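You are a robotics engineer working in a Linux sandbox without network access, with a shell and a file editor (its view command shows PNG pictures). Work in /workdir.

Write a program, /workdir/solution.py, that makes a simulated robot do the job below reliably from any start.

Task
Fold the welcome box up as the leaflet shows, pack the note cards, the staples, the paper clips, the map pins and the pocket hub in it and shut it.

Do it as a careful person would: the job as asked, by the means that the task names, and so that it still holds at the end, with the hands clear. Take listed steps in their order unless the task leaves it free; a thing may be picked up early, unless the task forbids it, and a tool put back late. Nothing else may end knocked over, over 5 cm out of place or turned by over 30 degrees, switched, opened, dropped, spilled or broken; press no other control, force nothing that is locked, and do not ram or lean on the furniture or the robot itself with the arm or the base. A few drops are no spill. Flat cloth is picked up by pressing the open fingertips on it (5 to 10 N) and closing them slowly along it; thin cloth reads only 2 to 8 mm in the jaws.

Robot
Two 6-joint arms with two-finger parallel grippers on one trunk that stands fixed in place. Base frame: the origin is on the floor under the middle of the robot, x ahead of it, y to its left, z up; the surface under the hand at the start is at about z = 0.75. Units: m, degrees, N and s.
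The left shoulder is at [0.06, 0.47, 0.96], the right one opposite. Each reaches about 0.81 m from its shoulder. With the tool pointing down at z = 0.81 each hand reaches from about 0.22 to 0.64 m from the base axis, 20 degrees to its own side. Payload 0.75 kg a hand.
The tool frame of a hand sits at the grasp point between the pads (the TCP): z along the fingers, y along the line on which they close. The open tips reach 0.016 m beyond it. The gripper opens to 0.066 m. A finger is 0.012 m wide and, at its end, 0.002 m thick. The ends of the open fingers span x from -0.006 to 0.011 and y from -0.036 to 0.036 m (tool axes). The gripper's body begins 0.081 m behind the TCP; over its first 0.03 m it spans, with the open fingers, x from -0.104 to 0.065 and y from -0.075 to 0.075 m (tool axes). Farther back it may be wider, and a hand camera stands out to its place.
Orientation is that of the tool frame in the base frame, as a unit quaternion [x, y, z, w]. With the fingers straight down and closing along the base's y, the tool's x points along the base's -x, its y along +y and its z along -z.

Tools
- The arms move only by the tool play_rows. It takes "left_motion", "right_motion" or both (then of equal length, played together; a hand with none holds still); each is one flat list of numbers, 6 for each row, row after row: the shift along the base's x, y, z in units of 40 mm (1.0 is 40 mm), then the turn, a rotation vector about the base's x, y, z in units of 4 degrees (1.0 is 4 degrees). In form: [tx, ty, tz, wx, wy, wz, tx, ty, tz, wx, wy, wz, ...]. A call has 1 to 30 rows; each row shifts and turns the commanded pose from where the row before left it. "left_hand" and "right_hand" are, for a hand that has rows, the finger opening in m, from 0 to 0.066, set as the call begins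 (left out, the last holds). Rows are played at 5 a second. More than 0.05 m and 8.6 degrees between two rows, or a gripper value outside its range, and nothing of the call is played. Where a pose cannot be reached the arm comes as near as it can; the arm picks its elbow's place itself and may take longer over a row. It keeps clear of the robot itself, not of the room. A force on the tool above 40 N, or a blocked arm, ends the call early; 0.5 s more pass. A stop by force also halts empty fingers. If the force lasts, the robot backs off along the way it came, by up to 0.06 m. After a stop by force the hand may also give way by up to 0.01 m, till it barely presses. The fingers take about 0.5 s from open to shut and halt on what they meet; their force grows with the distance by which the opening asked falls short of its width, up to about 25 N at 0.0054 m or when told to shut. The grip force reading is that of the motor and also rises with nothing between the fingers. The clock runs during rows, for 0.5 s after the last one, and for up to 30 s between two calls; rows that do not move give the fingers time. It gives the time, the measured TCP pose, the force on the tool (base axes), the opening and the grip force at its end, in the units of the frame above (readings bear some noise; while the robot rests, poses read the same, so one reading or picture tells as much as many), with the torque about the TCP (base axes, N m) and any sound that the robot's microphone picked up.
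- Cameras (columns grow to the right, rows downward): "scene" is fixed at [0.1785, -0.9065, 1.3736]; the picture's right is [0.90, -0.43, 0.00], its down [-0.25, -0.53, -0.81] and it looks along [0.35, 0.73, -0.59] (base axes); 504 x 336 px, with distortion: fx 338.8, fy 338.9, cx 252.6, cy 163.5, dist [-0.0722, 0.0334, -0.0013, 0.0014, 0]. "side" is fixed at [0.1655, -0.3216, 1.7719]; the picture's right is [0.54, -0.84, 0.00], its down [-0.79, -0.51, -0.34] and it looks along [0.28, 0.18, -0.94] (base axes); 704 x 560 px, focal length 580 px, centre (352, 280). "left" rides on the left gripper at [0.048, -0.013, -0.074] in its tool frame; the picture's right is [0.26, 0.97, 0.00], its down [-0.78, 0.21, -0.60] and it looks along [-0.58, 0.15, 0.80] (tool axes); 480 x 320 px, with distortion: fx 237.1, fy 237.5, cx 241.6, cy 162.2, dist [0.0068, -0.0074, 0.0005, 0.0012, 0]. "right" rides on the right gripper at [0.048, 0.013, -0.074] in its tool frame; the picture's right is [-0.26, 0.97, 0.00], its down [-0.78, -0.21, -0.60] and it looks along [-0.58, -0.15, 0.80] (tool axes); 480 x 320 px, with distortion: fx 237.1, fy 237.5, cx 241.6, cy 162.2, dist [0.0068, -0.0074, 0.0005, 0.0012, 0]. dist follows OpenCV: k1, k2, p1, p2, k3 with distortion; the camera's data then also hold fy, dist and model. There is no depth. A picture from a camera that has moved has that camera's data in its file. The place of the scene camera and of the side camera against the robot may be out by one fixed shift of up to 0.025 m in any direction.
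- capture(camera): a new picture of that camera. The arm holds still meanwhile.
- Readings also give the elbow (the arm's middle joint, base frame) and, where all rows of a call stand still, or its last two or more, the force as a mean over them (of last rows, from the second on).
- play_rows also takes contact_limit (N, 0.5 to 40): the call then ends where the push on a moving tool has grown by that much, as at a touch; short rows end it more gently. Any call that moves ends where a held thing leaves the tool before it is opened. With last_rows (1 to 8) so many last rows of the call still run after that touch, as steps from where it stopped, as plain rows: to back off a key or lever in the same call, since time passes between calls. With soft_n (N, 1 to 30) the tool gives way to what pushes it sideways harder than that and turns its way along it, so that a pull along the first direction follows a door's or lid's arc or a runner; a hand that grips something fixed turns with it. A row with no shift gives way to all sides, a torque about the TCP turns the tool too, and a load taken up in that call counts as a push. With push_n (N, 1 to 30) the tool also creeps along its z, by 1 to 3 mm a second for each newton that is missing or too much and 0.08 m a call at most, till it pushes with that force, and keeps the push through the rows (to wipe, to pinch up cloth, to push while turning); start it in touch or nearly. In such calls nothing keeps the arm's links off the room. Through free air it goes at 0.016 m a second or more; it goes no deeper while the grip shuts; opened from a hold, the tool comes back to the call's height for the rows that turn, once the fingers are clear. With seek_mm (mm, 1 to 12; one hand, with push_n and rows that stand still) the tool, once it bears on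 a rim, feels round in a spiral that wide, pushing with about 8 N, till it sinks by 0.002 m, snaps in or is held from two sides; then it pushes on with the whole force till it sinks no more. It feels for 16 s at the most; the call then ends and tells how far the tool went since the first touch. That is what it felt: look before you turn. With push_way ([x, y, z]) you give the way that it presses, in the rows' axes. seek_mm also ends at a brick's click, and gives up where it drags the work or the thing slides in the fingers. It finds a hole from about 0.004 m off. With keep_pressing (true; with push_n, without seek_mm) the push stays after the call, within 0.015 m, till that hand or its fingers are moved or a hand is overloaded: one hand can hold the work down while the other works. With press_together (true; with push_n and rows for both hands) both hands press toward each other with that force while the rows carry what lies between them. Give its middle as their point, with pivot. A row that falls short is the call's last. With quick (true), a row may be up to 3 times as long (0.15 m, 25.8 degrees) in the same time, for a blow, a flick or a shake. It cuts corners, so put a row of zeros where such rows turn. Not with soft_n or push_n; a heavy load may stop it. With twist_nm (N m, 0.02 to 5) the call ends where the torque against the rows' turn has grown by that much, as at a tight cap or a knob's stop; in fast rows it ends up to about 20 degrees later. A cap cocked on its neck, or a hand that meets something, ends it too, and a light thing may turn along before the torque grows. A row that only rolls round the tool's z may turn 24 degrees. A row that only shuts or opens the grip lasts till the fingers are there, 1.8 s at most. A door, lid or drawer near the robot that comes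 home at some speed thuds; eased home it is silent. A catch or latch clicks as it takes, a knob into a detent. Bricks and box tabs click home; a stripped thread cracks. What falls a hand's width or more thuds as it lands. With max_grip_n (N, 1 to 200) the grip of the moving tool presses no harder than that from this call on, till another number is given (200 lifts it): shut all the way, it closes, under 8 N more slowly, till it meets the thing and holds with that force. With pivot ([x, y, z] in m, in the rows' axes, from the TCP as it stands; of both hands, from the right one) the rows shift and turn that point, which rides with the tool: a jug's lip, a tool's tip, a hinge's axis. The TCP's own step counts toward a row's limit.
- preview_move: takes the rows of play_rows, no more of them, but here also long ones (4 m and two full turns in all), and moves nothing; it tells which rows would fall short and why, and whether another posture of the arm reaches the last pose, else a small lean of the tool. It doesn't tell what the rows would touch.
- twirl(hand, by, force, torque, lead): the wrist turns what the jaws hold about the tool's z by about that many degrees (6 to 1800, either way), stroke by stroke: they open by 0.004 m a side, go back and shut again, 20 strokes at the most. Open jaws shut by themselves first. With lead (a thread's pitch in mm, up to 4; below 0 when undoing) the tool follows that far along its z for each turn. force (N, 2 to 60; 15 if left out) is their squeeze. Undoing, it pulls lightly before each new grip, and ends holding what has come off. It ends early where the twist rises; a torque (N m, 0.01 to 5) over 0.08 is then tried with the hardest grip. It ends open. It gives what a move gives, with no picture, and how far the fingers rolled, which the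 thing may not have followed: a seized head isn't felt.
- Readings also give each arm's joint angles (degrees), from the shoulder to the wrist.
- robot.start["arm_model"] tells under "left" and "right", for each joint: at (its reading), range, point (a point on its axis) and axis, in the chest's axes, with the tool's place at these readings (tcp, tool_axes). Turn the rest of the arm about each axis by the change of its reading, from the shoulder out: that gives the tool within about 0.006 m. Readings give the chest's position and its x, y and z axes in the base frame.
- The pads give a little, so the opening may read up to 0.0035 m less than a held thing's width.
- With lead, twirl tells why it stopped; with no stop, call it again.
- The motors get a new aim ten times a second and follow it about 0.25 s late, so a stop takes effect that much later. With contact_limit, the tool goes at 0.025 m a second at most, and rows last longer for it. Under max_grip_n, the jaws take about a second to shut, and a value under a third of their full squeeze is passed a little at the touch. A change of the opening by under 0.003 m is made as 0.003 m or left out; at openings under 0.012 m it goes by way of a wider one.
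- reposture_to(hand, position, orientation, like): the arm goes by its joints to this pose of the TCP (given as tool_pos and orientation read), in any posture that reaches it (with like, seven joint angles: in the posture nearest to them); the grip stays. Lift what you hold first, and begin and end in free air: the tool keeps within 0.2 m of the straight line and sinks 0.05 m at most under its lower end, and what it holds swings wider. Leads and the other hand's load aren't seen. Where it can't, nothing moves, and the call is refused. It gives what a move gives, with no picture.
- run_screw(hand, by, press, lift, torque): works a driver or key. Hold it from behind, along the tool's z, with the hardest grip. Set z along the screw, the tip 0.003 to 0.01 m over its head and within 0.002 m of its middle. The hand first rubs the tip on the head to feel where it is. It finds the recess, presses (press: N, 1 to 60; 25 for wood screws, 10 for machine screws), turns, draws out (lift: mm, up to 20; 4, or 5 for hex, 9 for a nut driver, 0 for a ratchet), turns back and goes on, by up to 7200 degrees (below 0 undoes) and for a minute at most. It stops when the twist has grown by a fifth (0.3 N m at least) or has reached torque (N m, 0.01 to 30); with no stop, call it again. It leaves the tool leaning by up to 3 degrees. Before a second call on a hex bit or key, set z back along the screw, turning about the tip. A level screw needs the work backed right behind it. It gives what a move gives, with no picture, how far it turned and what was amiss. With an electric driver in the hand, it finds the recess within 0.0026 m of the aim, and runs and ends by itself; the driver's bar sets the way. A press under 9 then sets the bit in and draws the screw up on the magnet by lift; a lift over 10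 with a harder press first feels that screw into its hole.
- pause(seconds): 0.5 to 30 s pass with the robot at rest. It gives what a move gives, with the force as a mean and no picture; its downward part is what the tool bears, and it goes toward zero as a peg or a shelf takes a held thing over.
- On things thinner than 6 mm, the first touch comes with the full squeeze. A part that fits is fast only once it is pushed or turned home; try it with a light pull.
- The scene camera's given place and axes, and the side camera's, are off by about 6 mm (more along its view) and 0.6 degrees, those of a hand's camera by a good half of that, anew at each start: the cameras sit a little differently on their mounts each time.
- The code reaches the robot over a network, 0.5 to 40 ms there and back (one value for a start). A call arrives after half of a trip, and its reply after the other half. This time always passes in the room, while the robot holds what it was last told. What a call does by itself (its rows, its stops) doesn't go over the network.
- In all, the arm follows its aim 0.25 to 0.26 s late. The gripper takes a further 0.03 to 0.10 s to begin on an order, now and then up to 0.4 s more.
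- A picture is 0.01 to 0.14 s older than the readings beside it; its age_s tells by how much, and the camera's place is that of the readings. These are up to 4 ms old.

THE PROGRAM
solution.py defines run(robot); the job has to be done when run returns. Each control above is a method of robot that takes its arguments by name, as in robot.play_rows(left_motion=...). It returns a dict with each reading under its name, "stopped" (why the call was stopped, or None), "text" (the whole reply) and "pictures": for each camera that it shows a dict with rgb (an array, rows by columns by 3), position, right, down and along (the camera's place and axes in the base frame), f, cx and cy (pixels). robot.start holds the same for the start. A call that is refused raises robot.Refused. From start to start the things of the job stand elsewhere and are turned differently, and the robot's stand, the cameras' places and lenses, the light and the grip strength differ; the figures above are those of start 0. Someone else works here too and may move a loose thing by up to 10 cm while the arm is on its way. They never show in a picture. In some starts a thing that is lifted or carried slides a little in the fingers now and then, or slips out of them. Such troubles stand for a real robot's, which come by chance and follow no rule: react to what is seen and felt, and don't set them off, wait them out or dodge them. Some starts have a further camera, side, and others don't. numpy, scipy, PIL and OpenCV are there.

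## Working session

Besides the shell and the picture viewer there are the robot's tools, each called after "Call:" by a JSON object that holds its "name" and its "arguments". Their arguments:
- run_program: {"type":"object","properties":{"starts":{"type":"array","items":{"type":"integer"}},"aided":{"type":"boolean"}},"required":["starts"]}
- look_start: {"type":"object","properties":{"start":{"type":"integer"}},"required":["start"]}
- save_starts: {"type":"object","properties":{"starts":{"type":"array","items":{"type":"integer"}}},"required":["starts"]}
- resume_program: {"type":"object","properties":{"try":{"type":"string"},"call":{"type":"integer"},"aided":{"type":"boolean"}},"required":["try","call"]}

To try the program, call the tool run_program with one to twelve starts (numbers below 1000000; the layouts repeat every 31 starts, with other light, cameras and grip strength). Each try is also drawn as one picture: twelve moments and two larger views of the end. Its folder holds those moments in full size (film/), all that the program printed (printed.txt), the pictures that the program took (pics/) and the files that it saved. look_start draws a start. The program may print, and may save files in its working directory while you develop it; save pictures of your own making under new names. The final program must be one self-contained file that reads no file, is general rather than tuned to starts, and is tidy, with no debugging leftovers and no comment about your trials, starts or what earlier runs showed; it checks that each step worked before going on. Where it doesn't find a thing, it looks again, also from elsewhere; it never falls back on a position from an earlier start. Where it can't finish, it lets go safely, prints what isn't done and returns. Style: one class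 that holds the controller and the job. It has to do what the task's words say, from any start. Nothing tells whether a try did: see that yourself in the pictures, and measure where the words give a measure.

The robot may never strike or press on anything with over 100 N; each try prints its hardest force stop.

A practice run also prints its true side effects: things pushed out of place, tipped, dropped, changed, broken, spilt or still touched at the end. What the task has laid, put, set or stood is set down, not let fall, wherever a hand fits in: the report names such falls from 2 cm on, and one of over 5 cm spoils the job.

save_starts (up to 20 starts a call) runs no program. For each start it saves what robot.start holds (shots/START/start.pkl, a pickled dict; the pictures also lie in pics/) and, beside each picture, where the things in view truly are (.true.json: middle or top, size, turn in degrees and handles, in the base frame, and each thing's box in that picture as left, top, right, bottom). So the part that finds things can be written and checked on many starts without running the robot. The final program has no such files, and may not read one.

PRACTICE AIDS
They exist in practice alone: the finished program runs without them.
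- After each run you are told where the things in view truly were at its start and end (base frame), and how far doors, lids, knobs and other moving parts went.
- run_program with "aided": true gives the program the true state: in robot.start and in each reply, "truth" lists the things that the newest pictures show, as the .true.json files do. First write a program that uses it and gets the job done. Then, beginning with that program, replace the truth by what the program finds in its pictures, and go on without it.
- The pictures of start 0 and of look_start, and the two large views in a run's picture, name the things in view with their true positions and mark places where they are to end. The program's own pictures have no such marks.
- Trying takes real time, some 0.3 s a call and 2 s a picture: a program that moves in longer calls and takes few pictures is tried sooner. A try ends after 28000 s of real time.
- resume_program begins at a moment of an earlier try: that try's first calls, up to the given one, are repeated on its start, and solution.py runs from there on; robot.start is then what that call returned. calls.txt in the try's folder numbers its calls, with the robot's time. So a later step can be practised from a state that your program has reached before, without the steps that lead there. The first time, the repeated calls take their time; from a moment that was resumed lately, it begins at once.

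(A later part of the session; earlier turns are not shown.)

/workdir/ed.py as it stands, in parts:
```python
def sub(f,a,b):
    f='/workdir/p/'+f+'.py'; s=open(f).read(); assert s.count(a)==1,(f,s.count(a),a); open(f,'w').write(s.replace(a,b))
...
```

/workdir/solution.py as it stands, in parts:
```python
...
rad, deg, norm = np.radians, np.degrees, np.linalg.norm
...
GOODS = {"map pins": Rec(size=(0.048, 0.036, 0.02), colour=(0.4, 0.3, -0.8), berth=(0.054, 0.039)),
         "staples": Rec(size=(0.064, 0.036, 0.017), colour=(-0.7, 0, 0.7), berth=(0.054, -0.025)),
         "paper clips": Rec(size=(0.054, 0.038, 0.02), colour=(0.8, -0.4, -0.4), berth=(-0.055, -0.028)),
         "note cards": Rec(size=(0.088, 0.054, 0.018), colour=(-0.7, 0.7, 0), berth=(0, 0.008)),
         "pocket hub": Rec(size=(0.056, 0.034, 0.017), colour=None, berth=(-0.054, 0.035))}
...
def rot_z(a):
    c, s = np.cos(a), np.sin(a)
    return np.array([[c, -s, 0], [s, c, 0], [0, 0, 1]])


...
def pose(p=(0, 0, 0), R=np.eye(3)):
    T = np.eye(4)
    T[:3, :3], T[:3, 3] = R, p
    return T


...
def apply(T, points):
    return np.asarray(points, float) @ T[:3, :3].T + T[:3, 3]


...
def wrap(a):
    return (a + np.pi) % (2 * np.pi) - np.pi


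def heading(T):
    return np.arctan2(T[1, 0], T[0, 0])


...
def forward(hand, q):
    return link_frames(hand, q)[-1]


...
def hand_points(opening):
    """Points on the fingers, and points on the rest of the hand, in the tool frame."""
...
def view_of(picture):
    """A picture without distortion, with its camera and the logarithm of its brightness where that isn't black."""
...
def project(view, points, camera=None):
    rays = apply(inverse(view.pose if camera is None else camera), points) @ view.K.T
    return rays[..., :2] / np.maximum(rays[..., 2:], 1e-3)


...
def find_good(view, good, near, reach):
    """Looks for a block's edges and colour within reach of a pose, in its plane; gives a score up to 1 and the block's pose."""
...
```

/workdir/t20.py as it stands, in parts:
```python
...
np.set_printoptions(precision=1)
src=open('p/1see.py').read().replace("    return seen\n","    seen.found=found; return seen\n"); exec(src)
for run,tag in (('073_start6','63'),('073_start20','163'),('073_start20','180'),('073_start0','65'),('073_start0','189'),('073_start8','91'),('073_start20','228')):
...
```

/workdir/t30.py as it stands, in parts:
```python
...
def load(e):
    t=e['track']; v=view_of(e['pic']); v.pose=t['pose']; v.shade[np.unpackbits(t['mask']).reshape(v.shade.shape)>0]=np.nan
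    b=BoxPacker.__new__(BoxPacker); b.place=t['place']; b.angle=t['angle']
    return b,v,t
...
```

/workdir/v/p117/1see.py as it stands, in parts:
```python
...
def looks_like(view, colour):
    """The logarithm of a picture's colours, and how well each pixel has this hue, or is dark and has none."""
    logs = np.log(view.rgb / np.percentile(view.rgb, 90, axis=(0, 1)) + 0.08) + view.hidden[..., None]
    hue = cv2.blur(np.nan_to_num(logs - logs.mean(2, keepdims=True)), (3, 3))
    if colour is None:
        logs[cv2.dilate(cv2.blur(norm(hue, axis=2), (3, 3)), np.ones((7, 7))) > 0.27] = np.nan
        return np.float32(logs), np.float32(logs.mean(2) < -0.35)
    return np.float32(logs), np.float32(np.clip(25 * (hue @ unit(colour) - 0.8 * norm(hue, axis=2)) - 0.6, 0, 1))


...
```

```bash
cd /workdir && cat p/6lid.py; cat > t36.py <<'E'
import pickle,sys,cv2,numpy as np
from solution import *
L=pickle.load(open(f'runs/{sys.argv[1]}/log.pkl','rb'))
ims=[]
for e in L:
    if e['tag'] in sys.argv[2:]:
        v=view_of(e['pic']); im=np.uint8(v.rgb.clip(0,255))[...,::-1].copy()
        for name,near,reach,P in e.get('spots',[])[:1]:
            v.pose=P; f=find_good(v,GOODS[name],near,reach)
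            for T,c in((near,(255,0,0)),(f.pose,(0,0,255))):
                s=np.array(GOODS[name].size)
                px=project(v,apply(T,np.array([(-.5,-.5,1),(.5,-.5,1),(.5,.5,1),(-.5,.5,1)])*s))
                for p in px: cv2.circle(im,tuple(int(x) for x in p),3,c,1)
            cv2.putText(im,f"{e['tag']} {name} {f.score:.2f}",(5,15),0,.5,(0,0,255))
        ims.append(im)
while len(ims)%2: ims.append(0*ims[0])
cv2.imwrite('v/a.png',np.vstack([np.hstack(ims[i:i+2]) for i in range(0,len(ims),2)]))
E
python3 t36.py 118_start101 916 933 940 944
```

```text
    # ------------------------------------------------------------------ the lid

    def lid_point(self, wall, lid, along, off=0.0):
        """A point off the outside of the lid, against the back wall's crease."""
        return rot_y(-rad(wall)) @ ((0.0475, 0, 0) + rot_y(-rad(lid)) @ (along, 0, -BOARD / 2 - off))

    def lift_way(self):
        hinge, ways = self.crease("back wall"), []
        for wing in ("left lid wing", "right lid wing"):
            frame = pose((0.015, 0, 0)) @ inverse(hinge) @ self.crease(wing, 0, True)
            ways += [Rec(hand=hand, cost=0, grip=frame @ pose((0.022, 0, 0), axes((-1, 0, 0), (0, 0, side)))) for hand, side in product(SHOULDER, (1, -1))]
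        return self.best(ways, lambda way, a: tip_at(hinge, rot_y(-a) @ way.grip[:3, 3], rot_y(-a / 2) @ way.grip[:3, :3]),
                         np.linspace([0], rad(42), 8), 0.02, self.holds_at(FLOOR_HOLDS))

    def lift_lid(self):
        """Lifts the lid by a wing, so that it stays clear of the table."""
        way = self.arrange(self.lift_way)
        hand = way.hand
        self.hold_down(way.hold, 16)
        self.travel(hand, way.poses[0] @ pose((0, 0, -0.035)), opening=0.026, max_grip_n=200)
        self.move(hand, way.poses[0], speed=0.06)
        self.stay(hand, opening=0)
        self.move(hand, *way.poses[1:], speed=0.07)
        self.wait(5)
        self.move(hand, *way.poses[:3:-1])
        self.stay(hand, opening=0.025)
        self.move(hand, way.poses[4] @ pose((0, 0, -0.05)))
        self.let_go(way.hold.hand)
        self.angle["back wall"] = 13.0
        self.look(hand, "back wall", "lid")
        if self.angle["back wall"] + self.angle["lid"] < 6:
            raise Trouble("the lid sank back onto the table")

    def raise_back(self):
        """One finger goes under the lid and raises it, with the back wall, till that stands against the ears."""
        def step(wall, lid, along=0.133, off=0.0):
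            x, _, z = self.lid_point(wall, lid, along, off)
            return x, z, 52, WIDE

        wall, lid = self.angle["back wall"], self.angle["lid"]
        steps = [step(wall, lid, 0.2, 0.005), step(wall, lid, 0.17, 0.015), step(wall, lid, off=0.015)]
        steps += [step(a, lid + b) for a, b in zip(np.linspace(wall, 82, 7), np.linspace(6, 14, 7))]
        way = self.arrange(lambda: self.straddle_way("back wall", steps, (0, 35, -35), {"back wall": 87, "lid": lid + 16}))
        self.hold_down(way.hold, 16)
        self.travel(way.hand, self.straddle(way, *steps[0]), 0.9, opening=WIDE, max_grip_n=200)
        self.move(way.hand, *[self.straddle(way, *s) for s in steps[1:]], speed=0.06)
        self.wait(6)
        self.note(way.hand, "raised")
        back = [step(a, lid + 4, off=0.005) for a in (80, 68, 55)] + [step(50, lid, 0.2, 0.03)]
        self.move(way.hand, *[self.straddle(way, *s) for s in back])
        self.angle["back wall"] = 42.0
        self.let_go(way.hold.hand)
        self.look(way.hand, "back wall", "lid")
        if self.angle["back wall"] < 25:
            raise Trouble("the back wall didn't stay up")

    def on_lid(self, way, wall, lid, along, tilt, off=0.0):
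        """The fingertips on the outside of the lid, this far from its crease."""
        point = self.lid_point(wall, lid, along, off + 0.0055 * abs(np.sin(rad(wall + lid + tilt))))
        return tip_at(way.frame, point, rot_y(rad(tilt)) @ rot_x(rad(way.lean)) @ axes((0, 0, -1), (0, way.side, 0)), (0.0025, 0, TIP))

    def sweep_steps(self):
        wall, lid = self.angle["back wall"], self.angle["lid"]
        tilt = np.interp(wall + lid, (60, 150), (70, 33))
        return ([(wall, lid, 0.185 if wall < 55 else 0.13, tilt, 0.03), (wall, lid, 0.13, tilt, 0.012)]
                + [step for step in SWEEP if step[0] + step[1] > wall + lid + 5])

    def backstops(self, name):
        """The ways in which a hand could set its fingertips against the outside of a wall."""
        return [Rec(hand=hand, cost=0.1 * abs(lean), push=-self.crease(name)[:3, 0],
                    down=tip_at(self.crease(name), (0.0053, 0, 0.035), rot_y(rad(45)) @ rot_x(rad(lean)) @ axes((0, 0, -1), (0, side, 0)), (0.0025, 0, TIP)))
                for hand, lean, side in product(SHOULDER, (0, 15, -15, 28, -28), (1, -1))]

    def on_flap(self, way, lid, flap, tilt, off=0.0):
        """The outer fingertip on the outside of the flap, the other one over the lid."""
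        x, _, z = self.lid_point(90, lid, 0.1532, -BOARD / 2) + rot_y(-rad(90 + lid + flap)) @ (0.024, 0, -BOARD / 2 - off)
        return self.straddle(way, -0.1632 - x, z, tilt, 0.04)

    def tuck_steps(self):
        flap = self.angle["lid flap"]
        return ([(46, flap, 14, 0.004), (56, flap, 12, 0.001)] + [(68, a, 9 + 0.07 * (a - 60)) for a in np.linspace(flap, 108, 4)]
                + [(69, 108, 13), (70, 108, 14), (74, 108, 17), (79, 106, 22)])

    def shut_way(self):
        sweeps = [Rec(hand=hand, side=side, lean=lean, frame=self.crease("back wall"), cost=0.1 * abs(lean))
                  for hand, side, lean in product(SHOULDER, (1, -1), (0, 15, -15))]
        way = self.best(sweeps, self.on_lid, self.sweep_steps(), 0.02, self.backstops("front wall"), {"back wall": 90, "lid": 55})
        if way:
            tucks = [Rec(hand=way.hold.hand, side=side, lean=lean, stays=1, frame=self.crease("front wall"), cost=0.2 * abs(lean))
                     for side, lean in product((1, -1), (0, 15, -15))]
            way.tuck = self.best(tucks, self.on_flap, self.tuck_steps(), 0.04, self.backstops("back wall"), {"back wall": np.nan})
            if way.tuck:
                way.score = min(way.score, way.tuck.score)
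                return way

    def sweep_lid(self, way):
        """One hand pushes the lid over while the other keeps the box from sliding away."""
        stop, steps = way.hold, self.sweep_steps()
        self.travel(stop.hand, pose(-0.02 * stop.push) @ stop.down, opening=0.02, max_grip_n=200)
        self.move(stop.hand, stop.down, speed=0.03, force=0.5 * stop.push)
        self.travel(way.hand, way.poses[0], 0.95, opening=0.02, max_grip_n=200)
        for T, (wall, lid, along, *_) in zip(way.poses[1:], steps[1:]):
            self.move(way.hand, T, speed=0.05, force=way.frame[:3, :3] @ rot_y(-rad(wall + lid)) @ (0, 0, min(0.25, 0.02 * (lid - steps[0][1])) / along))
        self.stay(way.hand, 2, force=(0, 0, -4.1))
        self.note(way.hand, "swept")

    def tuck_flap(self, way):
        """One hand takes the lid over, bends its flap in against the other hand behind the box, and lowers it."""
        hand, stop = way.hand, way.hold
        self.move(hand, pose(0.07 * stop.push + (0, 0, 0.02)) @ self.aim(hand), pose(0.11 * stop.push) @ way.poses[0], way.poses[0],
                  opening=0.04, force=(0, 0, 0))
        self.true_up(hand)
        self.move(hand, *way.poses[1:3], speed=0.04)
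        self.move(stop.hand, *[pose((0, 0, z) - 0.012 * stop.push) @ stop.down for z in (0.045, 0)], speed=0.06, force=(0, 0, 0))
        self.true_up(stop.hand)
        self.move(stop.hand, stop.down, speed=0.03)
        squeeze = 0
        for T, bend in zip(way.poses[3:], np.diff([step[1] for step in self.tuck_steps()[2:]])):
            short = (self.tool(hand) - self.aim(hand) - self.tool(stop.hand) + self.aim(stop.hand))[:3, 3] @ stop.push
            squeeze = np.clip(squeeze + 0.07 * bend + 120 * short, 0.1, 10)
            self.stay(stop.hand, 2, force=squeeze * stop.push)
            self.move(hand, T, speed=0.02, force=(0, 0, -1) - squeeze * stop.push)
            self.note(stop.hand, f"short {short * 1000:.1f} f {squeeze:.1f}")
        self.stay(stop.hand, force=(0, 0, 0))
        self.move(hand, self.on_flap(way, 79, 92, 18, 0.002), self.on_flap(way, 82, 90, 10, 0.004), speed=0.02, force=(0, 0, -2))
        self.note(stop.hand, "in")
        self.move(hand, self.straddle(way, -0.003, 0.05, 1, 0.04), speed=0.02, spin=10, force=(0, 0, -7))
        self.wait(6)
        self.note(stop.hand, "down")
        self.let_go(hand)
        self.move(stop.hand, pose((0, 0, 0.01) - 0.03 * stop.push) @ stop.down)
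        self.note(stop.hand, "off")

    def measure_lid(self):
        """The angle of the lid at which its print, seen by both hands, lies in one place."""
        def likeness(angle):
            points = apply(panel_frames(self.place, self.angle | {"lid": angle})["lid"], grid((-0.085, 0.145), (0.085, 0.27), 0.002, 0))
            prints = np.array([sample(cv2.blur(view.rgb[..., 0], (5, 5)) + view.hidden, project(view, points)).ravel() for view in views])
            both = np.isfinite(prints).all(0)
            return np.corrcoef(prints[:, both])[0, 1] if both.mean() > 0.25 else 0

        views = [self.peer(hand, apply(self.place, (0, 0, 0.05)), 0.3, SHOULDER[hand]) for hand in SHOULDER]
        angle = max(range(40, 104), key=likeness)
        self.p("lid", angle, round(likeness(angle), 2), norm(views[0].pose[:3, 3] - views[1].pose[:3, 3]).round(2))
        return angle if likeness(angle) > 0.8 else 40

    def shut(self):
        way = self.arrange(self.shut_way)
        self.p("shut", way.hand, round(way.score))
        self.sweep_lid(way)
        self.angle.update({"back wall": 50.0, "lid": 40.0})
        self.tuck_flap(way.tuck)
        self.angle.update({"back wall": 88.0, "lid": 91.0})
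        if not 84 <= self.measure_lid() <= 99:
            self.angle.update({"back wall": 55.0, "lid": 50.0})
            raise Trouble("the lid sprang open again")
```

View /workdir/v/a.png

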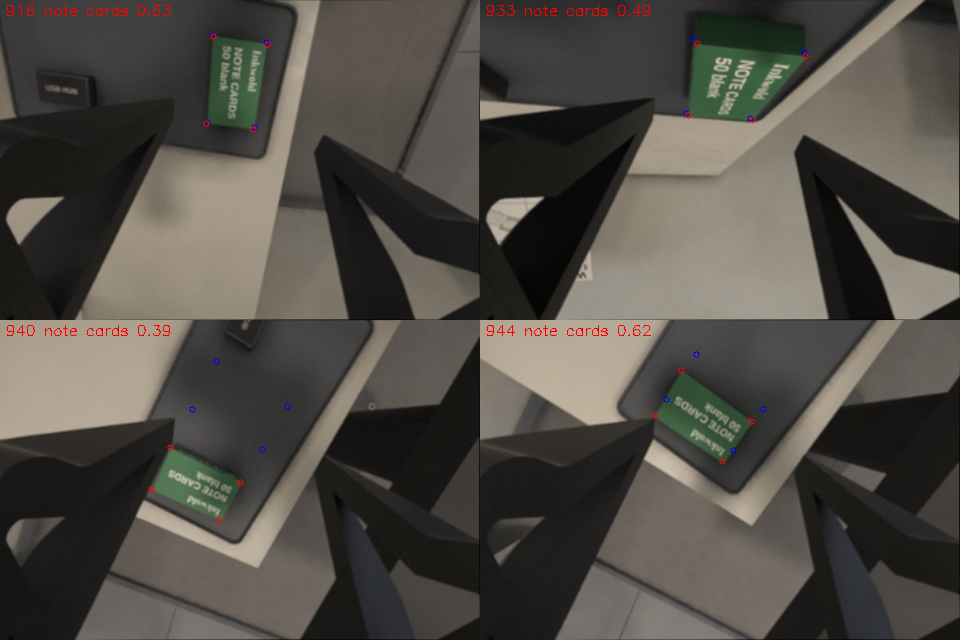

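```bash
cd /workdir && cat > t37.py <<'E'
import pickle,sys,glob,numpy as np
from solution import *
from multiprocessing import Pool
def one(fn):
    out=[]
    L=pickle.load(open(fn,'rb'))
    for e in L:
        for name,near,reach,P in e.get('spots',[]):
            if name not in e['truth']: continue
            v=view_of(e['pic']); h=e['cam']; r=e['r']
            T=pose(r[h+'_tool_pos'],Rotation.from_quat(r[h+'_orientation']).as_matrix())
            pts=hand_points(round(r[h+'_opening'],3))[0]
            for side in(1,-1):
                cv2.fillConvexPoly(v.hidden,cv2.convexHull(np.int32(project(v,apply(T,pts[(side*pts[:,1]>=0)&(pts[:,2]>-.06)])))),np.nan)
            v.pose=P; v.rgb=np.uint8(v.rgb); del v.shade; v.hidden=np.isnan(v.hidden)
            t=e['truth'][name]
            out.append(dict(run=fn.split('/')[1],tag=e['tag'],name=name,near=near,reach=reach,view=v,true=pose(t['centre'],rot_z(rad(t['yaw']))),tilt=t['tilt'],fresh=name in e['fresh'],box=e['truth']['welcome box']['centre']))
    return out
fs=[f for f in sorted(glob.glob('runs/11[248]_*/log.pkl'))]
D=sum(map(one,fs),[])
pickle.dump(D,open('v/spots.pkl','wb')); print(len(D))
E
python3 t37.py; cat > t38.py <<'E'
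import pickle,sys,numpy as np,copy
from solution import *
from multiprocessing import Pool
cv2.setNumThreads(1)
D=pickle.load(open('v/spots.pkl','rb'))
def vw(d):
    v=copy.copy(d['view']); v.rgb=np.float32(v.rgb); v.hidden=np.float32(np.where(v.hidden,np.nan,0)); return v
def one(i):
    d=D[i]; near=d['near']; inb=norm(near[:2,3]-d['box'][:2])<.1
    f=find_good(vw(d),GOODS[d['name']],pose((*near[:2,3],.7528 if inb else .754),rot_z(heading(near))),d['reach'])
    return f.score,norm(f.pose[:2,3]-d['true'][:2,3])*1000,abs(deg(wrap(2*(heading(f.pose)-heading(d['true']))))/2),norm(f.pose[:2,3]-d['box'][:2])<.1,getattr(f,'fill',0)
if __name__=='__main__':
    R=Pool(2).map(one,range(len(D)),8); pickle.dump(R,open('v/spotres.pkl','wb'))
    for name in GOODS:
        for kind in('far','close','box'):
            S=[(r,d) for r,d in zip(R,D) if d['name']==name and kind==('box' if r[3] else 'close' if d['reach']<.01 else 'far')]
            good=sorted(round(float(r[0]),2) for r,d in S if r[1]<16 and r[2]<5); bad=sorted(((round(float(r[0]),2),round(r[1]),round(r[2]),d['run'][2:3]+d['run'][9:],d['tag']) for r,d in S if not(r[1]<16 and r[2]<5)),reverse=True)
            print(name,kind,len(good),good[:8],'BAD',len(bad),bad[:4])
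E
time OMP_NUM_THREADS=1 python3 t38.py
```

```text
710
map pins far 31 [0.4, 0.59, 0.59, 0.69, 0.74, 0.74, 0.75, 0.75] BAD 8 [(0.49, 9, 29, '266', '882'), (0.4, 14, 69, '269', '920'), (0.35, 8, 44, '469', '839'), (0.34, 34, 59, '275', '757')]
map pins close 31 [0.78, 0.79, 0.82, 0.82, 0.82, 0.82, 0.82, 0.83] BAD 0 []
map pins box 30 [0.57, 0.68, 0.7, 0.7, 0.71, 0.72, 0.73, 0.73] BAD 0 []
staples far 60 [0.66, 0.67, 0.67, 0.68, 0.69, 0.69, 0.7, 0.7] BAD 0 []
staples close 30 [0.72, 0.73, 0.73, 0.74, 0.75, 0.75, 0.75, 0.75] BAD 0 []
staples box 29 [0.62, 0.65, 0.66, 0.69, 0.69, 0.69, 0.7, 0.7] BAD 1 [(0.58, 9, 9, '480', '893')]
paper clips far 62 [0.63, 0.63, 0.63, 0.64, 0.66, 0.66, 0.67, 0.68] BAD 2 [(0.16, 27, 74, '275', '757'), (0.0, 197, 34, '275', '759')]
paper clips close 36 [0.7, 0.71, 0.72, 0.73, 0.73, 0.73, 0.76, 0.76] BAD 0 []
paper clips box 29 [0.6, 0.62, 0.62, 0.64, 0.64, 0.66, 0.67, 0.67] BAD 1 [(0.63, 8, 8, '478', '881')]
note cards far 94 [0.14, 0.17, 0.18, 0.23, 0.23, 0.28, 0.28, 0.29] BAD 40 [(0.43, 29, 86, '478', '825'), (0.4, 5, 6, '480', '923'), (0.33, 21, 88, '8120', '885'), (0.33, 14, 90, '480', '853')]
note cards close 36 [0.49, 0.52, 0.52, 0.54, 0.55, 0.56, 0.56, 0.59] BAD 1 [(0.67, 23, 0, '267', '895')]
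note cards box 30 [0.37, 0.44, 0.52, 0.52, 0.53, 0.54, 0.56, 0.56] BAD 2 [(0.0, 358, 34, '266', '960'), (0.0, 358, 34, '266', '937')]
pocket hub far 60 [0.49, 0.5, 0.52, 0.58, 0.59, 0.65, 0.66, 0.67] BAD 36 [(0.64, 134, 28, '275', '763'), (0.58, 17, 1, '8119', '867'), (0.54, 117, 25, '487', '849'), (0.52, 19, 90, '8110', '873')]
pocket hub close 31 [0.74, 0.75, 0.76, 0.79, 0.8, 0.8, 0.81, 0.81] BAD 1 [(0.21, 47, 5, '8119', '916')]
pocket hub box 29 [0.56, 0.75, 0.77, 0.78, 0.78, 0.79, 0.8, 0.81] BAD 0 []
real	0m54.763s
user	1m45.867s
sys	0m1.594s
```

```bash
cd /workdir && grep -n -B12 -A22 "slipped" runs/118_start108/out.txt | cut -c1-150; grep -B5 -A14 "slipped" runs/118_start110/out.txt | cut -c1-150;  grep -B5 -A10 "moved" runs/118_start119/out.txt | cut -c1-150; python3 - <<'E'
import pickle
for st in (108,115,95):
    L=pickle.load(open(f'/workdir/runs/118_start{st}/log.pkl','rb')); last=None
    for e in L:
        if 'goods tray' in e['fresh']:
            t=e['truth']['goods tray']; c=(*t['centre'][:2],round(t['yaw']))
            if c!=last: print(st,prev if last else '',e['tag'],c)
            last=c; prev=e['tag']
E
```

```text
136-MARK packing the staples 894 t 1813.9
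137-896 spot pc 0.75 -0.4 1.3 -0.2 
138-carry left -2 [0. 0.]
139-898 spot pc 0.79 0.4 0.2 -0.2 
140-909 look l  50 0.73 err 0.5 -0.6 -0.3 wt-4 iw+5 rfe-4 rbe+3 lfe-4 @ 0.357 -0.008 195 
141-909 spot pc 0.64 -0.2 1.0 -0.1 in [-53. -27.  13.] 90 t0
142-MARK packing the paper clips 909 t 1840.7
143-911 spot nc 0.32 False 
144-913 spot nc 0.00 False 
145-915 spot nc 0.75 0.5 1.2 -0.2 
146-carry left -2 [-10.   0.]
147-917 spot nc 0.67 0.5 1.2 -1.2 
148:921 TROUBLE the note cards slipped pack/pack/carry
149-926 look r UNSURE 28 0.54 err -0.4 0.3 -0.4 wt-4 rbe+3 @ 0.357 -0.008 195  l=0
150-926 look r UNSURE 28 0.54 err -0.4 0.3 -0.3 wt-4 rbe+3 @ 0.357 -0.008 195 
151-928 look r  51 0.76 err 0.7 -0.4 -0.0 wt-4 rbe+3 @ 0.357 -0.008 195 
152-930 spot nc 0.63 0.3 1.8 -0.2 
153-carry left -2 [-10.   0.]
154-933 spot nc 0.67 0.3 1.8 0.8 
155-944 look l  50 0.73 err 0.6 -0.3 -0.1 wt-4 iw+5 rfe-4 rbe+3 lfe-4 @ 0.356 -0.008 195 
156-944 spot nc 0.56 0.1 1.2 1.0 in [ 1. 11. 12.] 89 t0
157-MARK packing the note cards 944 t 1906.8
158-946 spot ph 0.84 -1.5 0.9 -0.2 
159-carry left -3 [-18.   0.]
160-948 spot ph 0.89 -0.4 1.7 0.8 
161-959 look l  51 0.74 err 0.5 0.4 0.1 wt-4 iw+5 rfe-4 rbe+3 lfe-4 @ 0.356 -0.009 195 
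162-959 spot ph 0.79 -1.9 2.0 -0.0 in [-55.  34.  11.] 90 t0
163-MARK packing the pocket hub 959 t 1933.4
164-shift to [ 0.372 -0.007] 187
165-968 look l  53 0.69 err 0.5 -0.9 -0.2 wt-4 iw+5 rs-3 rfe-4 rbe+3 @ 0.368 -0.008 188  bw=38
166-shut right -10
167-lid 93 0.98 0.31
168-MARK shutting the lid 1012 t 2027.6
169-END @ 0.366 -0.003 188  rfe=90 fw=89 wt=94 iw=86 rbe=91 bw=88 lf=87 lfe=90 clicks 2
170-real 2227 cpu 136 sim 2036.3 calls 1015
shift to [ 0.395 -0.005] 174
914 look l  27 0.69 err 0.4 -1.4 0.3 rs-3 rfe-4 lfe-5 @ 0.398 -0.006 173 
carry left -5 [18.  0.]
916 spot pc 0.78 2.0 -1.3 0.6 
922 gave
924 TROUBLE the paper clips slipped pack/pack/carry
930 look r  42 0.73 err 0.1 -1.5 0.3 rs-3 @ 0.398 -0.006 173 
932 spot pc 0.71 2.1 -1.4 0.6 
carry left -5 [18.  0.]
935 spot pc 0.78 1.0 -2.3 0.6 
946 look l  53 0.74 err 0.9 -1.7 0.1 rs-3 rfe-4 @ 0.398 -0.006 173 
946 spot pc 0.69 -0.4 -5.7 0.5 in [-53. -26.  13.] 90 t0
MARK packing the paper clips 946 t 1894.5
948 spot nc 0.67 2.3 -1.6 0.6 
carry left -2 [-29.   0.]
952 spot nc 0.62 1.7 -1.5 -0.4 
963 look l  27 0.75 err 1.1 -4.9 -0.2 rs-3 rfe-4 lfe-5 @ 0.398 -0.006 173 
963 spot nc 0.64 1.9 -0.7 0.4 in [-1. 10. 12.] 92 t0
MARK packing the note cards 963 t 1925.0
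965 spot ph 0.72 5.3 -0.4 0.6 
911 spot nc 0.53 1.7 1.1 -0.4 in [ 2.  6. 12.] 89 t0
MARK packing the note cards 911 t 1907.7
913 spot ph 0.71 2.6 2.5 -0.0 
carry left -9 [-29.  -9.]
916 spot ph 0.21 False 
916 TROUBLE the pocket hub moved pack/pack/carry
921 look r  44 0.71 err 1.0 0.9 -0.4 @ 0.401 -0.007 186 
923 spot ph 0.87 2.6 2.2 -0.0 
carry left -8 [-29.  -9.]
927 spot ph 0.90 3.6 2.3 -1.0 
938 look l  31 0.72 err 1.3 2.3 0.0 rfe-5 lfe-5 @ 0.4 -0.008 186 
938 spot ph 0.93 -0.1 2.9 -0.5 in [-57.  37.  11.] 90 t0
MARK packing the pocket hub 938 t 1953.8
shut right -9
lid 91 0.99 0.3
MARK shutting the lid 982 t 2035.3
108  5 (0.456, 0.256, -12)
108 917 926 (0.466, 0.274, -13)
115  5 (0.529, 0.173, -55)
115 838 851 (0.53, 0.17, -55)
115 854 867 (0.531, 0.17, -55)
95  12 (0.501, 0.121, 116)
95 69 297 (0.499, 0.125, 114)
95 847 860 (0.5, 0.124, 114)
```

```bash
cd /workdir && cat > t39.py <<'E'
import pickle,sys
from solution import *
C=pickle.load(open(f'runs/{sys.argv[1]}/calls.pkl','rb')); h=sys.argv[2]
for c in C:
    if int(sys.argv[3])<=c['n']<=int(sys.argv[4]):
        a=c[h]; print(c['n'],c['control'][:4],c['where'][-1][0],forward(h,a['q'])[:3,3].round(3),((forward(h,a['q'])-forward(h,a['aim']))[:3,3]*1000).round(),np.round(a['F']),a['op'],a['g'],str(c['stop'])[:40])
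E
python3 t39.py 118_start108 left 915 942; python3 t39.py 118_start110 left 915 926; grep -i "tray\|note cards\|side eff" runs/118_start108/printed.txt | head; python3 - <<'E'
import pickle
L=pickle.load(open(f'/workdir/runs/118_start108/log.pkl','rb'))
for e in L:
    if 914<int(e['tag'])<935: print(e['tag'],[(k,e['truth'][k]['centre'],e['truth'][k]['yaw']) for k in('goods tray','note cards','pocket hub') if k in e['fresh']])
E
python3 t36.py 118_start108 915 917 930 933
```

```text
915 capt snap [0.462 0.323 0.944] [ 0.  2. -1.] [ 4. -2.  0.] 0.066 0.1 None
916 play travel [0.466 0.356 0.843] [-0. -1. -1.] [ 4. -0. -1.] 0.066 0.0 None
917 capt snap [0.466 0.356 0.843] [-0. -1. -1.] [ 4. -0. -1.] 0.066 0.0 None
918 play carry [0.478 0.355 0.799] [-0.  0.  0.] [-3.  0.  1.] 0.066 0.0 None
919 play carry [0.484 0.353 0.789] [ 5. -1. 14.] [-7.  3. 24.] 0.0658 0.0 None
920 play carry [0.48  0.358 0.774] [ 2.  3. -1.] [0. 0. 1.] 0.0 21.4 None
921 play await_jaws [0.48  0.358 0.774] [ 2.  3. -1.] [ 0. -1.  1.] 0.0 20.9 None
922 play back_off [0.478 0.358 0.773] [-1.  4. -2.] [-2.  1.  2.] 0.012 0.2 None
923 play back_off [0.471 0.358 0.823] [ 1.  2. -1.] [ 4. -0. -2.] 0.012 0.1 None
924 play let_go [0.472 0.357 0.864] [2. 1. 0.] [ 0.  0. -2.] 0.012 0.0 None
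925 play travel [0.472 0.357 0.865] [2. 1. 0.] [ 1.  0. -2.] 0.012 0.2 None
926 capt snap [0.472 0.357 0.865] [2. 1. 0.] [ 1.  0. -2.] 0.012 0.2 None
927 play travel [0.472 0.357 0.865] [2. 1. 0.] [ 0. -1. -2.] 0.012 0.0 None
928 capt snap [0.472 0.357 0.865] [2. 1. 0.] [ 0. -1. -2.] 0.012 0.0 None
929 play travel [0.483 0.365 0.949] [ 0. -0. -1.] [-4.  1. -1.] 0.0659 0.1 None
930 capt snap [0.483 0.365 0.949] [ 0. -0. -1.] [-4.  1. -1.] 0.0659 0.1 None
931 play travel [0.482 0.365 0.949] [ 0. -0. -1.] [-2.  0.  0.] 0.0659 0.1 None
932 play travel [0.443 0.312 0.844] [-1. -1.  0.] [ 4. -2. -1.] 0.0659 0.1 None
933 capt snap [0.443 0.312 0.844] [-1. -1.  0.] [ 4. -2. -1.] 0.0659 0.1 None
934 play carry [0.456 0.313 0.8  ] [1. 0. 1.] [-2.  1.  1.] 0.0659 0.0 None
935 play carry [0.455 0.312 0.775] [ 0. -0. -0.] [0. 0. 2.] 0.0659 0.1 None
936 play carry [0.455 0.312 0.774] [-0. -0. -1.] [ 0. -0.  2.] 0.0536 8.5 None
937 play await_jaws [0.455 0.312 0.774] [-0. -0. -1.] [-0. -0.  1.] 0.0536 8.0 None
938 play carry [0.454 0.312 0.808] [-1.  0. -2.] [-1. -0. -3.] 0.0536 9.3 None
939 play carry [ 0.356 -0.016  0.795] [-4.  1. -4.] [-1.  2.  1.] 0.0536 8.8 None
940 play carry [ 0.358 -0.017  0.774] [-2. -1.  1.] [-4.  4.  3.] 0.0536 8.7 None
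941 play carry [ 0.36  -0.018  0.773] [-1. -1. -0.] [-3.  5.  2.] 0.0585 0.1 None
942 play carry [ 0.362 -0.021  0.842] [ 2. -4.  4.] [ 1. -1. -3.] 0.0586 0.1 None
915 play travel [0.468 0.156 0.84 ] [-0. -3. -2.] [ 0. -1.  1.] 0.0658 0.0 None
916 capt snap [0.468 0.156 0.84 ] [-0. -3. -2.] [ 0. -1.  1.] 0.0658 0.0 None
917 play carry [0.491 0.157 0.801] [-0.  0.  1.] [-4.  2.  2.] 0.0559 0.2 None
918 play carry [0.492 0.157 0.775] [ 1.  0. -1.] [ 0. -0.  1.] 0.0559 0.1 None
919 play carry [0.492 0.158 0.773] [ 1.  1. -3.] [ 1. -1.  1.] 0.0374 8.6 None
920 play await_jaws [0.492 0.158 0.773] [ 1.  1. -3.] [ 1. -0.  2.] 0.0374 8.0 None
921 play carry [0.493 0.158 0.81 ] [ 2.  1. -1.] [ 0. -1. -3.] 0.0374 8.1 None
922 play carry [0.486 0.129 0.835] [ 31. 114.  35.] [ 0. -0. -0.] 0.02 0.1 stopped in row 4 (left hand): the held t
923 play carry [0.482 0.12  0.84 ] [ 27. 105.  40.] [ 1. -1. -2.] 0.0 6.1 None
924 play carry [0.454 0.015 0.797] [-1.  0. -4.] [ 0. -1.  2.] 0.0 5.5 None
925 play back_off [0.451 0.015 0.795] [-4.  0. -5.] [-5.  5.  2.] 0.012 0.0 None
926 play back_off [0.457 0.028 0.849] [ 1. -2.  1.] [ 5. -6. -1.] 0.012 0.1 None
915 [('goods tray', [0.456, 0.256, 0.754], -12.0), ('note cards', [0.477, 0.352, 0.763], -9.0), ('pocket hub', [0.473, 0.167, 0.762], 80.0)]
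917 [('goods tray', [0.456, 0.256, 0.754], -12.0), ('note cards', [0.477, 0.352, 0.763], -9.0), ('pocket hub', [0.473, 0.167, 0.762], 80.0)]
926 [('goods tray', [0.466, 0.274, 0.754], -13.0), ('note cards', [0.454, 0.309, 0.763], -5.0), ('pocket hub', [0.482, 0.181, 0.762], 79.0)]
928 [('goods tray', [0.466, 0.274, 0.754], -13.0), ('note cards', [0.454, 0.309, 0.763], -5.0), ('pocket hub', [0.482, 0.181, 0.762], 79.0)]
930 [('goods tray', [0.466, 0.274, 0.754], -13.0), ('note cards', [0.454, 0.309, 0.763], -5.0), ('pocket hub', [0.482, 0.181, 0.762], 79.0)]
933 [('goods tray', [0.466, 0.274, 0.754], -13.0), ('note cards', [0.454, 0.309, 0.763], -5.0), ('pocket hub', [0.482, 0.181, 0.762], 79.0)]
```

View /workdir/v/a.png

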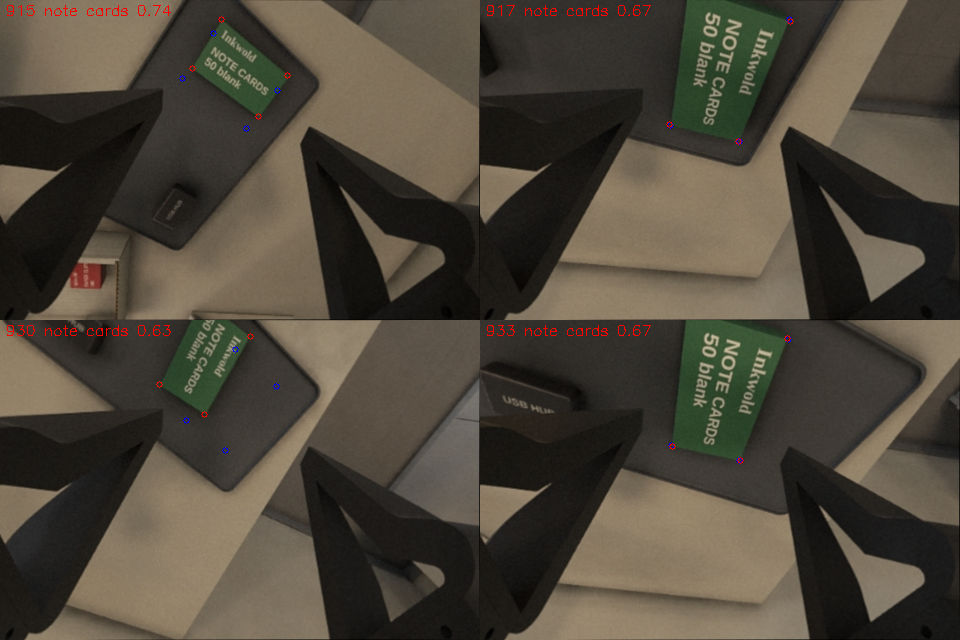

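```bash
cd /workdir && cat ed.py; for k in 1 2; do python3 - <<E
from ed import *
import re
t=open('p/1see.py').read()
t=re.sub(r'return np.float32\(logs[^)]*\), np.float32\(np.clip\(25','return np.float32(logs + $k * hue), np.float32(np.clip(25',t)
open('p/1see.py','w').write(t)
E
./mk; OMP_NUM_THREADS=1 python3 t38.py | grep -v hub; python3 - <<'E'
import pickle,numpy as np
D=pickle.load(open('v/spots.pkl','rb'));R=pickle.load(open('v/spotres.pkl','rb'))
print(np.percentile([r[0] for r,d in zip(R,D) if d['name']=='note cards' and d['reach']>.1 and r[1]<16 and r[2]<5],(10,25,50,75)).round(2), np.mean([r[1] for r in R if r[1]<16 and r[2]<5]).round(2), np.mean([r[2] for r in R if r[1]<16 and r[2]<5]).round(2))
E
done
```

```text
def sub(f,a,b):
    f='/workdir/p/'+f+'.py'; s=open(f).read(); assert s.count(a)==1,(f,s.count(a),a); open(f,'w').write(s.replace(a,b))
def method(f,name,new):
    """replace a def (function or method) by new text"""
    import re
    f='/workdir/p/'+f+'.py'; s=open(f).read()
    m=re.search(r'^( *)def '+name+r'\(.*\n(?:\n*\1 .*\n)*',s,re.M); assert m,name
    open(f,'w').write(s[:m.start()]+new.strip('\n')+'\n'+s[m.end():] if new else s[:m.start()]+s[m.end():].lstrip('\n'))
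map pins far 30 [0.41, 0.6, 0.71, 0.76, 0.77, 0.78, 0.79, 0.8] BAD 9 [(0.59, 9, 29, '266', '882'), (0.56, 12, 52, '899', '790'), (0.43, 10, 48, '269', '920'), (0.43, 8, 44, '469', '839')]
map pins close 31 [0.82, 0.82, 0.85, 0.85, 0.86, 0.86, 0.86, 0.86] BAD 0 []
map pins box 29 [0.76, 0.77, 0.77, 0.78, 0.79, 0.79, 0.79, 0.79] BAD 1 [(0.66, 4, 6, '487', '832')]
staples far 60 [0.72, 0.72, 0.73, 0.73, 0.73, 0.74, 0.74, 0.74] BAD 0 []
staples close 30 [0.8, 0.8, 0.8, 0.8, 0.8, 0.81, 0.81, 0.81] BAD 0 []
staples box 29 [0.66, 0.69, 0.7, 0.7, 0.73, 0.73, 0.75, 0.75] BAD 1 [(0.74, 2, 5, '8123', '834')]
paper clips far 62 [0.72, 0.73, 0.73, 0.73, 0.74, 0.75, 0.75, 0.76] BAD 2 [(0.18, 27, 74, '275', '757'), (0.0, 197, 34, '275', '759')]
paper clips close 36 [0.77, 0.8, 0.8, 0.8, 0.81, 0.82, 0.82, 0.82] BAD 0 []
paper clips box 29 [0.67, 0.69, 0.7, 0.71, 0.72, 0.72, 0.74, 0.74] BAD 1 [(0.71, 8, 8, '478', '881')]
note cards far 93 [0.15, 0.18, 0.19, 0.19, 0.23, 0.24, 0.29, 0.29] BAD 41 [(0.46, 29, 86, '478', '825'), (0.45, 5, 6, '480', '923'), (0.36, 20, 89, '8120', '885'), (0.34, 15, 90, '480', '853')]
note cards close 36 [0.54, 0.57, 0.57, 0.58, 0.59, 0.6, 0.61, 0.61] BAD 1 [(0.69, 23, 0, '267', '895')]
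note cards box 30 [0.41, 0.53, 0.6, 0.62, 0.64, 0.64, 0.65, 0.65] BAD 2 [(0.0, 358, 34, '266', '960'), (0.0, 358, 34, '266', '937')]
[0.32 0.49 0.64 0.7 ] 4.68 0.55
map pins far 26 [0.79, 0.82, 0.83, 0.83, 0.84, 0.84, 0.84, 0.84] BAD 13 [(0.78, 2, 6, '485', '944'), (0.72, 5, 6, '275', '765'), (0.66, 9, 29, '266', '882'), (0.63, 12, 52, '899', '790')]
map pins close 31 [0.85, 0.85, 0.87, 0.88, 0.88, 0.88, 0.89, 0.89] BAD 0 []
map pins box 29 [0.81, 0.81, 0.82, 0.82, 0.82, 0.82, 0.83, 0.83] BAD 1 [(0.7, 4, 7, '487', '832')]
staples far 60 [0.76, 0.76, 0.76, 0.77, 0.77, 0.77, 0.77, 0.77] BAD 0 []
staples close 30 [0.84, 0.84, 0.84, 0.84, 0.84, 0.84, 0.84, 0.84] BAD 0 []
staples box 30 [0.71, 0.73, 0.75, 0.76, 0.77, 0.78, 0.78, 0.78] BAD 0 []
paper clips far 62 [0.78, 0.78, 0.79, 0.79, 0.79, 0.79, 0.8, 0.8] BAD 2 [(0.18, 25, 10, '275', '757'), (0.0, 197, 34, '275', '759')]
paper clips close 36 [0.81, 0.84, 0.84, 0.85, 0.85, 0.86, 0.86, 0.86] BAD 0 []
paper clips box 28 [0.71, 0.74, 0.76, 0.77, 0.77, 0.78, 0.79, 0.79] BAD 2 [(0.76, 8, 8, '478', '881'), (0.74, 8, 6, '8119', '896')]
note cards far 93 [0.15, 0.2, 0.2, 0.21, 0.24, 0.26, 0.29, 0.3] BAD 41 [(0.5, 8, 6, '480', '923'), (0.48, 29, 86, '478', '825'), (0.37, 23, 87, '8120', '885'), (0.36, 19, 86, '8117', '776')]
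note cards close 36 [0.59, 0.61, 0.62, 0.62, 0.63, 0.63, 0.65, 0.65] BAD 1 [(0.71, 23, 0, '267', '895')]
note cards box 30 [0.48, 0.6, 0.65, 0.69, 0.71, 0.71, 0.71, 0.71] BAD 2 [(0.0, 358, 34, '266', '960'), (0.0, 358, 34, '266', '937')]
[0.34 0.51 0.66 0.72] 4.67 0.55
```

```bash
cd /workdir && python3 - <<'E'
from ed import *
sub('1see','np.float32(logs + 2 * hue), np.float32(np.clip(25','np.float32(logs), np.float32(np.clip(25')
import pickle,glob
for fn in sorted(glob.glob('runs/11[48]_*/log.pkl')):
    L=pickle.load(open(fn,'rb'))
    print(fn[5:-8],*[f"t{e['r']['t']-L[-1]['r']['t']:.0f}: "+'/'.join(str(e['truth'][k]['now']) if k in e['fresh'] else '-' for k in('back wall','lid','lid flap','left lid wing','right lid wing')) for e in L[-4:]],sep='  ')
print(L[-1]['truth']['lid'],L[-1]['truth']['lid flap'],L[-1]['truth']['welcome box'])
E
grep -h "slipped\|moved" runs/11[248]_*/out.txt | cut -c1-90
```

```text
114_start69  t-87: -/-/55.7/-/93.4  t-13: 87.4/92.2/87.4/95.3/93.3  t-9: 87.4/92.2/87.4/-/93.3  t0: 87.4/92.2/-/95.3/93.3
114_start71  t-90: -/-0.3/55.1/-/95.0  t-13: 87.2/90.0/89.0/93.6/94.9  t-8: 87.2/90.0/89.0/-/94.9  t0: 87.2/90.0/-/93.6/94.9
114_start73  t-87: -/-/59.2/-/93.2  t-13: 87.1/88.9/89.7/95.3/93.2  t-9: 87.1/88.9/89.7/-/93.2  t0: 87.1/88.9/89.7/-/-
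114_start77  t-87: 38.4/-/51.9/-/96.7  t-14: 87.4/92.4/87.2/96.0/96.7  t-10: 87.4/92.4/87.2/-/96.7  t0: 87.4/-/87.2/-/-
114_start78  t-88: -/-/54.0/-/96.7  t-13: 87.0/88.6/89.8/91.0/96.7  t-9: 87.0/88.6/89.8/-/96.7  t0: 87.0/88.6/-/91.0/96.7
114_start79  t-19: -/-/-/-/-  t-13: -/-/-/-/-  t-8: -/-/-/-/-  t0: -/-/-/-/-
114_start80  t-90: -/-/55.9/-/-  t-12: 87.4/92.1/87.4/92.8/93.2  t-9: 87.4/92.1/87.4/-/93.2  t0: 87.4/92.1/-/-/-
114_start81  t-87: -/-/55.1/-/-  t-12: 87.4/92.3/87.3/93.1/94.8  t-9: 87.4/92.3/87.3/-/94.8  t0: 87.4/92.3/-/-/94.8
114_start83  t-95: 36.0/-/-/-/-  t-13: 87.4/93.1/86.5/95.4/95.1  t-9: 87.4/93.1/86.5/-/95.1  t0: 87.4/93.1/-/95.4/95.1
114_start84  t-17: -/-/-/-/-  t-12: -/-/-/-/-  t-6: -/-/-/-/-  t0: -/-/-/-/-
114_start85  t-92: 37.0/-/-/-/93.8  t-13: 87.5/92.9/86.8/92.9/93.8  t-9: 87.5/92.9/86.8/-/93.8  t0: 87.5/92.9/-/-/93.8
114_start87  t-88: -/-0.4/53.5/92.9/95.7  t-13: 87.4/91.5/87.9/92.9/95.6  t-8: 87.4/91.5/87.9/-/95.6  t0: 87.4/91.5/-/92.9/95.6
118_start101  t-28: -/-/-/-/-  t-25: -/-/-/-/-  t-14: 37.8/-0.2/54.7/94.2/94.9  t0: 37.8/-0.2/54.7/94.2/94.9
118_start108  t-85: 37.9/-/59.1/-/93.5  t-12: 87.5/92.9/86.7/94.3/93.5  t-9: 87.5/92.9/86.7/-/93.5  t0: 87.5/-/86.7/-/-
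118_start110  t-90: -/-/51.7/-/-  t-14: 87.3/91.3/88.1/94.2/93.6  t-10: 87.3/91.3/88.1/-/93.6  t0: 87.3/-/88.1/-/-
118_start112  t-86: -/-/56.0/-/-  t-12: 87.4/92.9/86.8/96.0/96.1  t-9: 87.4/92.9/86.8/-/96.1  t0: -/92.9/86.8/-/-
118_start115  t-90: 35.9/-/-/-/91.8  t-13: 87.5/93.0/86.7/93.0/91.7  t-9: 87.5/93.0/86.7/-/91.7  t0: 87.5/93.0/-/93.0/91.7
118_start117  t-89: -/-/-/-/-  t-13: 87.4/92.1/87.5/95.7/89.7  t-10: 87.4/92.1/87.5/-/89.7  t0: 87.4/-/87.5/-/-
118_start119  t-90: -/-/58.9/-/-  t-12: 87.4/91.9/87.6/95.6/92.8  t-9: 87.4/91.9/87.6/-/92.8  t0: 87.4/-/87.6/-/-
118_start120  t-86: -/-/-/-/-  t-12: 87.3/90.7/88.5/94.5/95.8  t-8: 87.3/90.7/88.5/-/95.8  t0: 87.3/90.7/-/94.5/95.8
118_start121  t-87: -/-0.5/59.6/-/-  t-13: 87.4/92.1/87.4/91.6/94.7  t-8: 87.4/92.1/87.4/-/94.7  t0: 87.4/92.1/-/91.6/94.7
118_start123  t-90: -/-/-/-/-  t-12: 87.4/92.2/87.4/95.6/90.4  t-9: 87.4/92.2/87.4/-/90.4  t0: 87.4/-/87.4/-/-
118_start95  t-88: -/-0.4/60.9/92.6/93.1  t-13: 87.4/92.9/86.7/92.6/93.1  t-8: 87.4/92.9/86.7/-/93.1  t0: 87.4/92.9/-/92.6/93.1
118_start99  t-91: -/-/56.4/-/-  t-14: 87.3/91.3/88.1/93.2/90.9  t-10: 87.3/91.3/88.1/-/90.9  t0: 87.3/-/88.1/-/-
{'name': 'welcome box lid', 'centre': [0.413, -0.002, 0.801], 'moves': 'turns', 'axis': [-1.0, -0.02, 0.0], 'pivot': [0.414, -0.078, 0.799], 'now': 91.3, 'shut_open': [90.0, 0.0]} {'name': 'welcome box lid flap', 'centre': [0.411, 0.076, 0.783], 'handles': [[0.411, 0.076, 0.771]], 'moves': 'turns', 'axis': [-1.0, -0.02, 0.0], 'pivot': [0.411, 0.074, 0.803], 'now': 88.1, 'shut_open': [90.0, 0.0]} {'name': 'welcome box', 'centre': [0.413, 0.005, 0.751], 'size': [0.203, 0.163, 0.003], 'yaw': -179.0, 'tilt': 0, 'foot_top_z': [0.75, 0.753]}
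1033 TROUBLE the note cards slipped pack/pack/carry
899 TROUBLE the note cards slipped pack/pack/carry
937 TROUBLE the note cards slipped pack/pack/carry
797 TROUBLE the paper clips slipped pack/pack/carry
933 TROUBLE the note cards moved pack/pack/carry
948 TROUBLE the note cards moved pack/pack/carry
963 TROUBLE the note cards moved pack/pack/carry
978 TROUBLE the note cards moved pack/pack/carry
981 NOT DONE the note cards moved persist/pack/pack/carry
921 TROUBLE the note cards slipped pack/pack/carry
924 TROUBLE the paper clips slipped pack/pack/carry
916 TROUBLE the pocket hub moved pack/pack/carry
```

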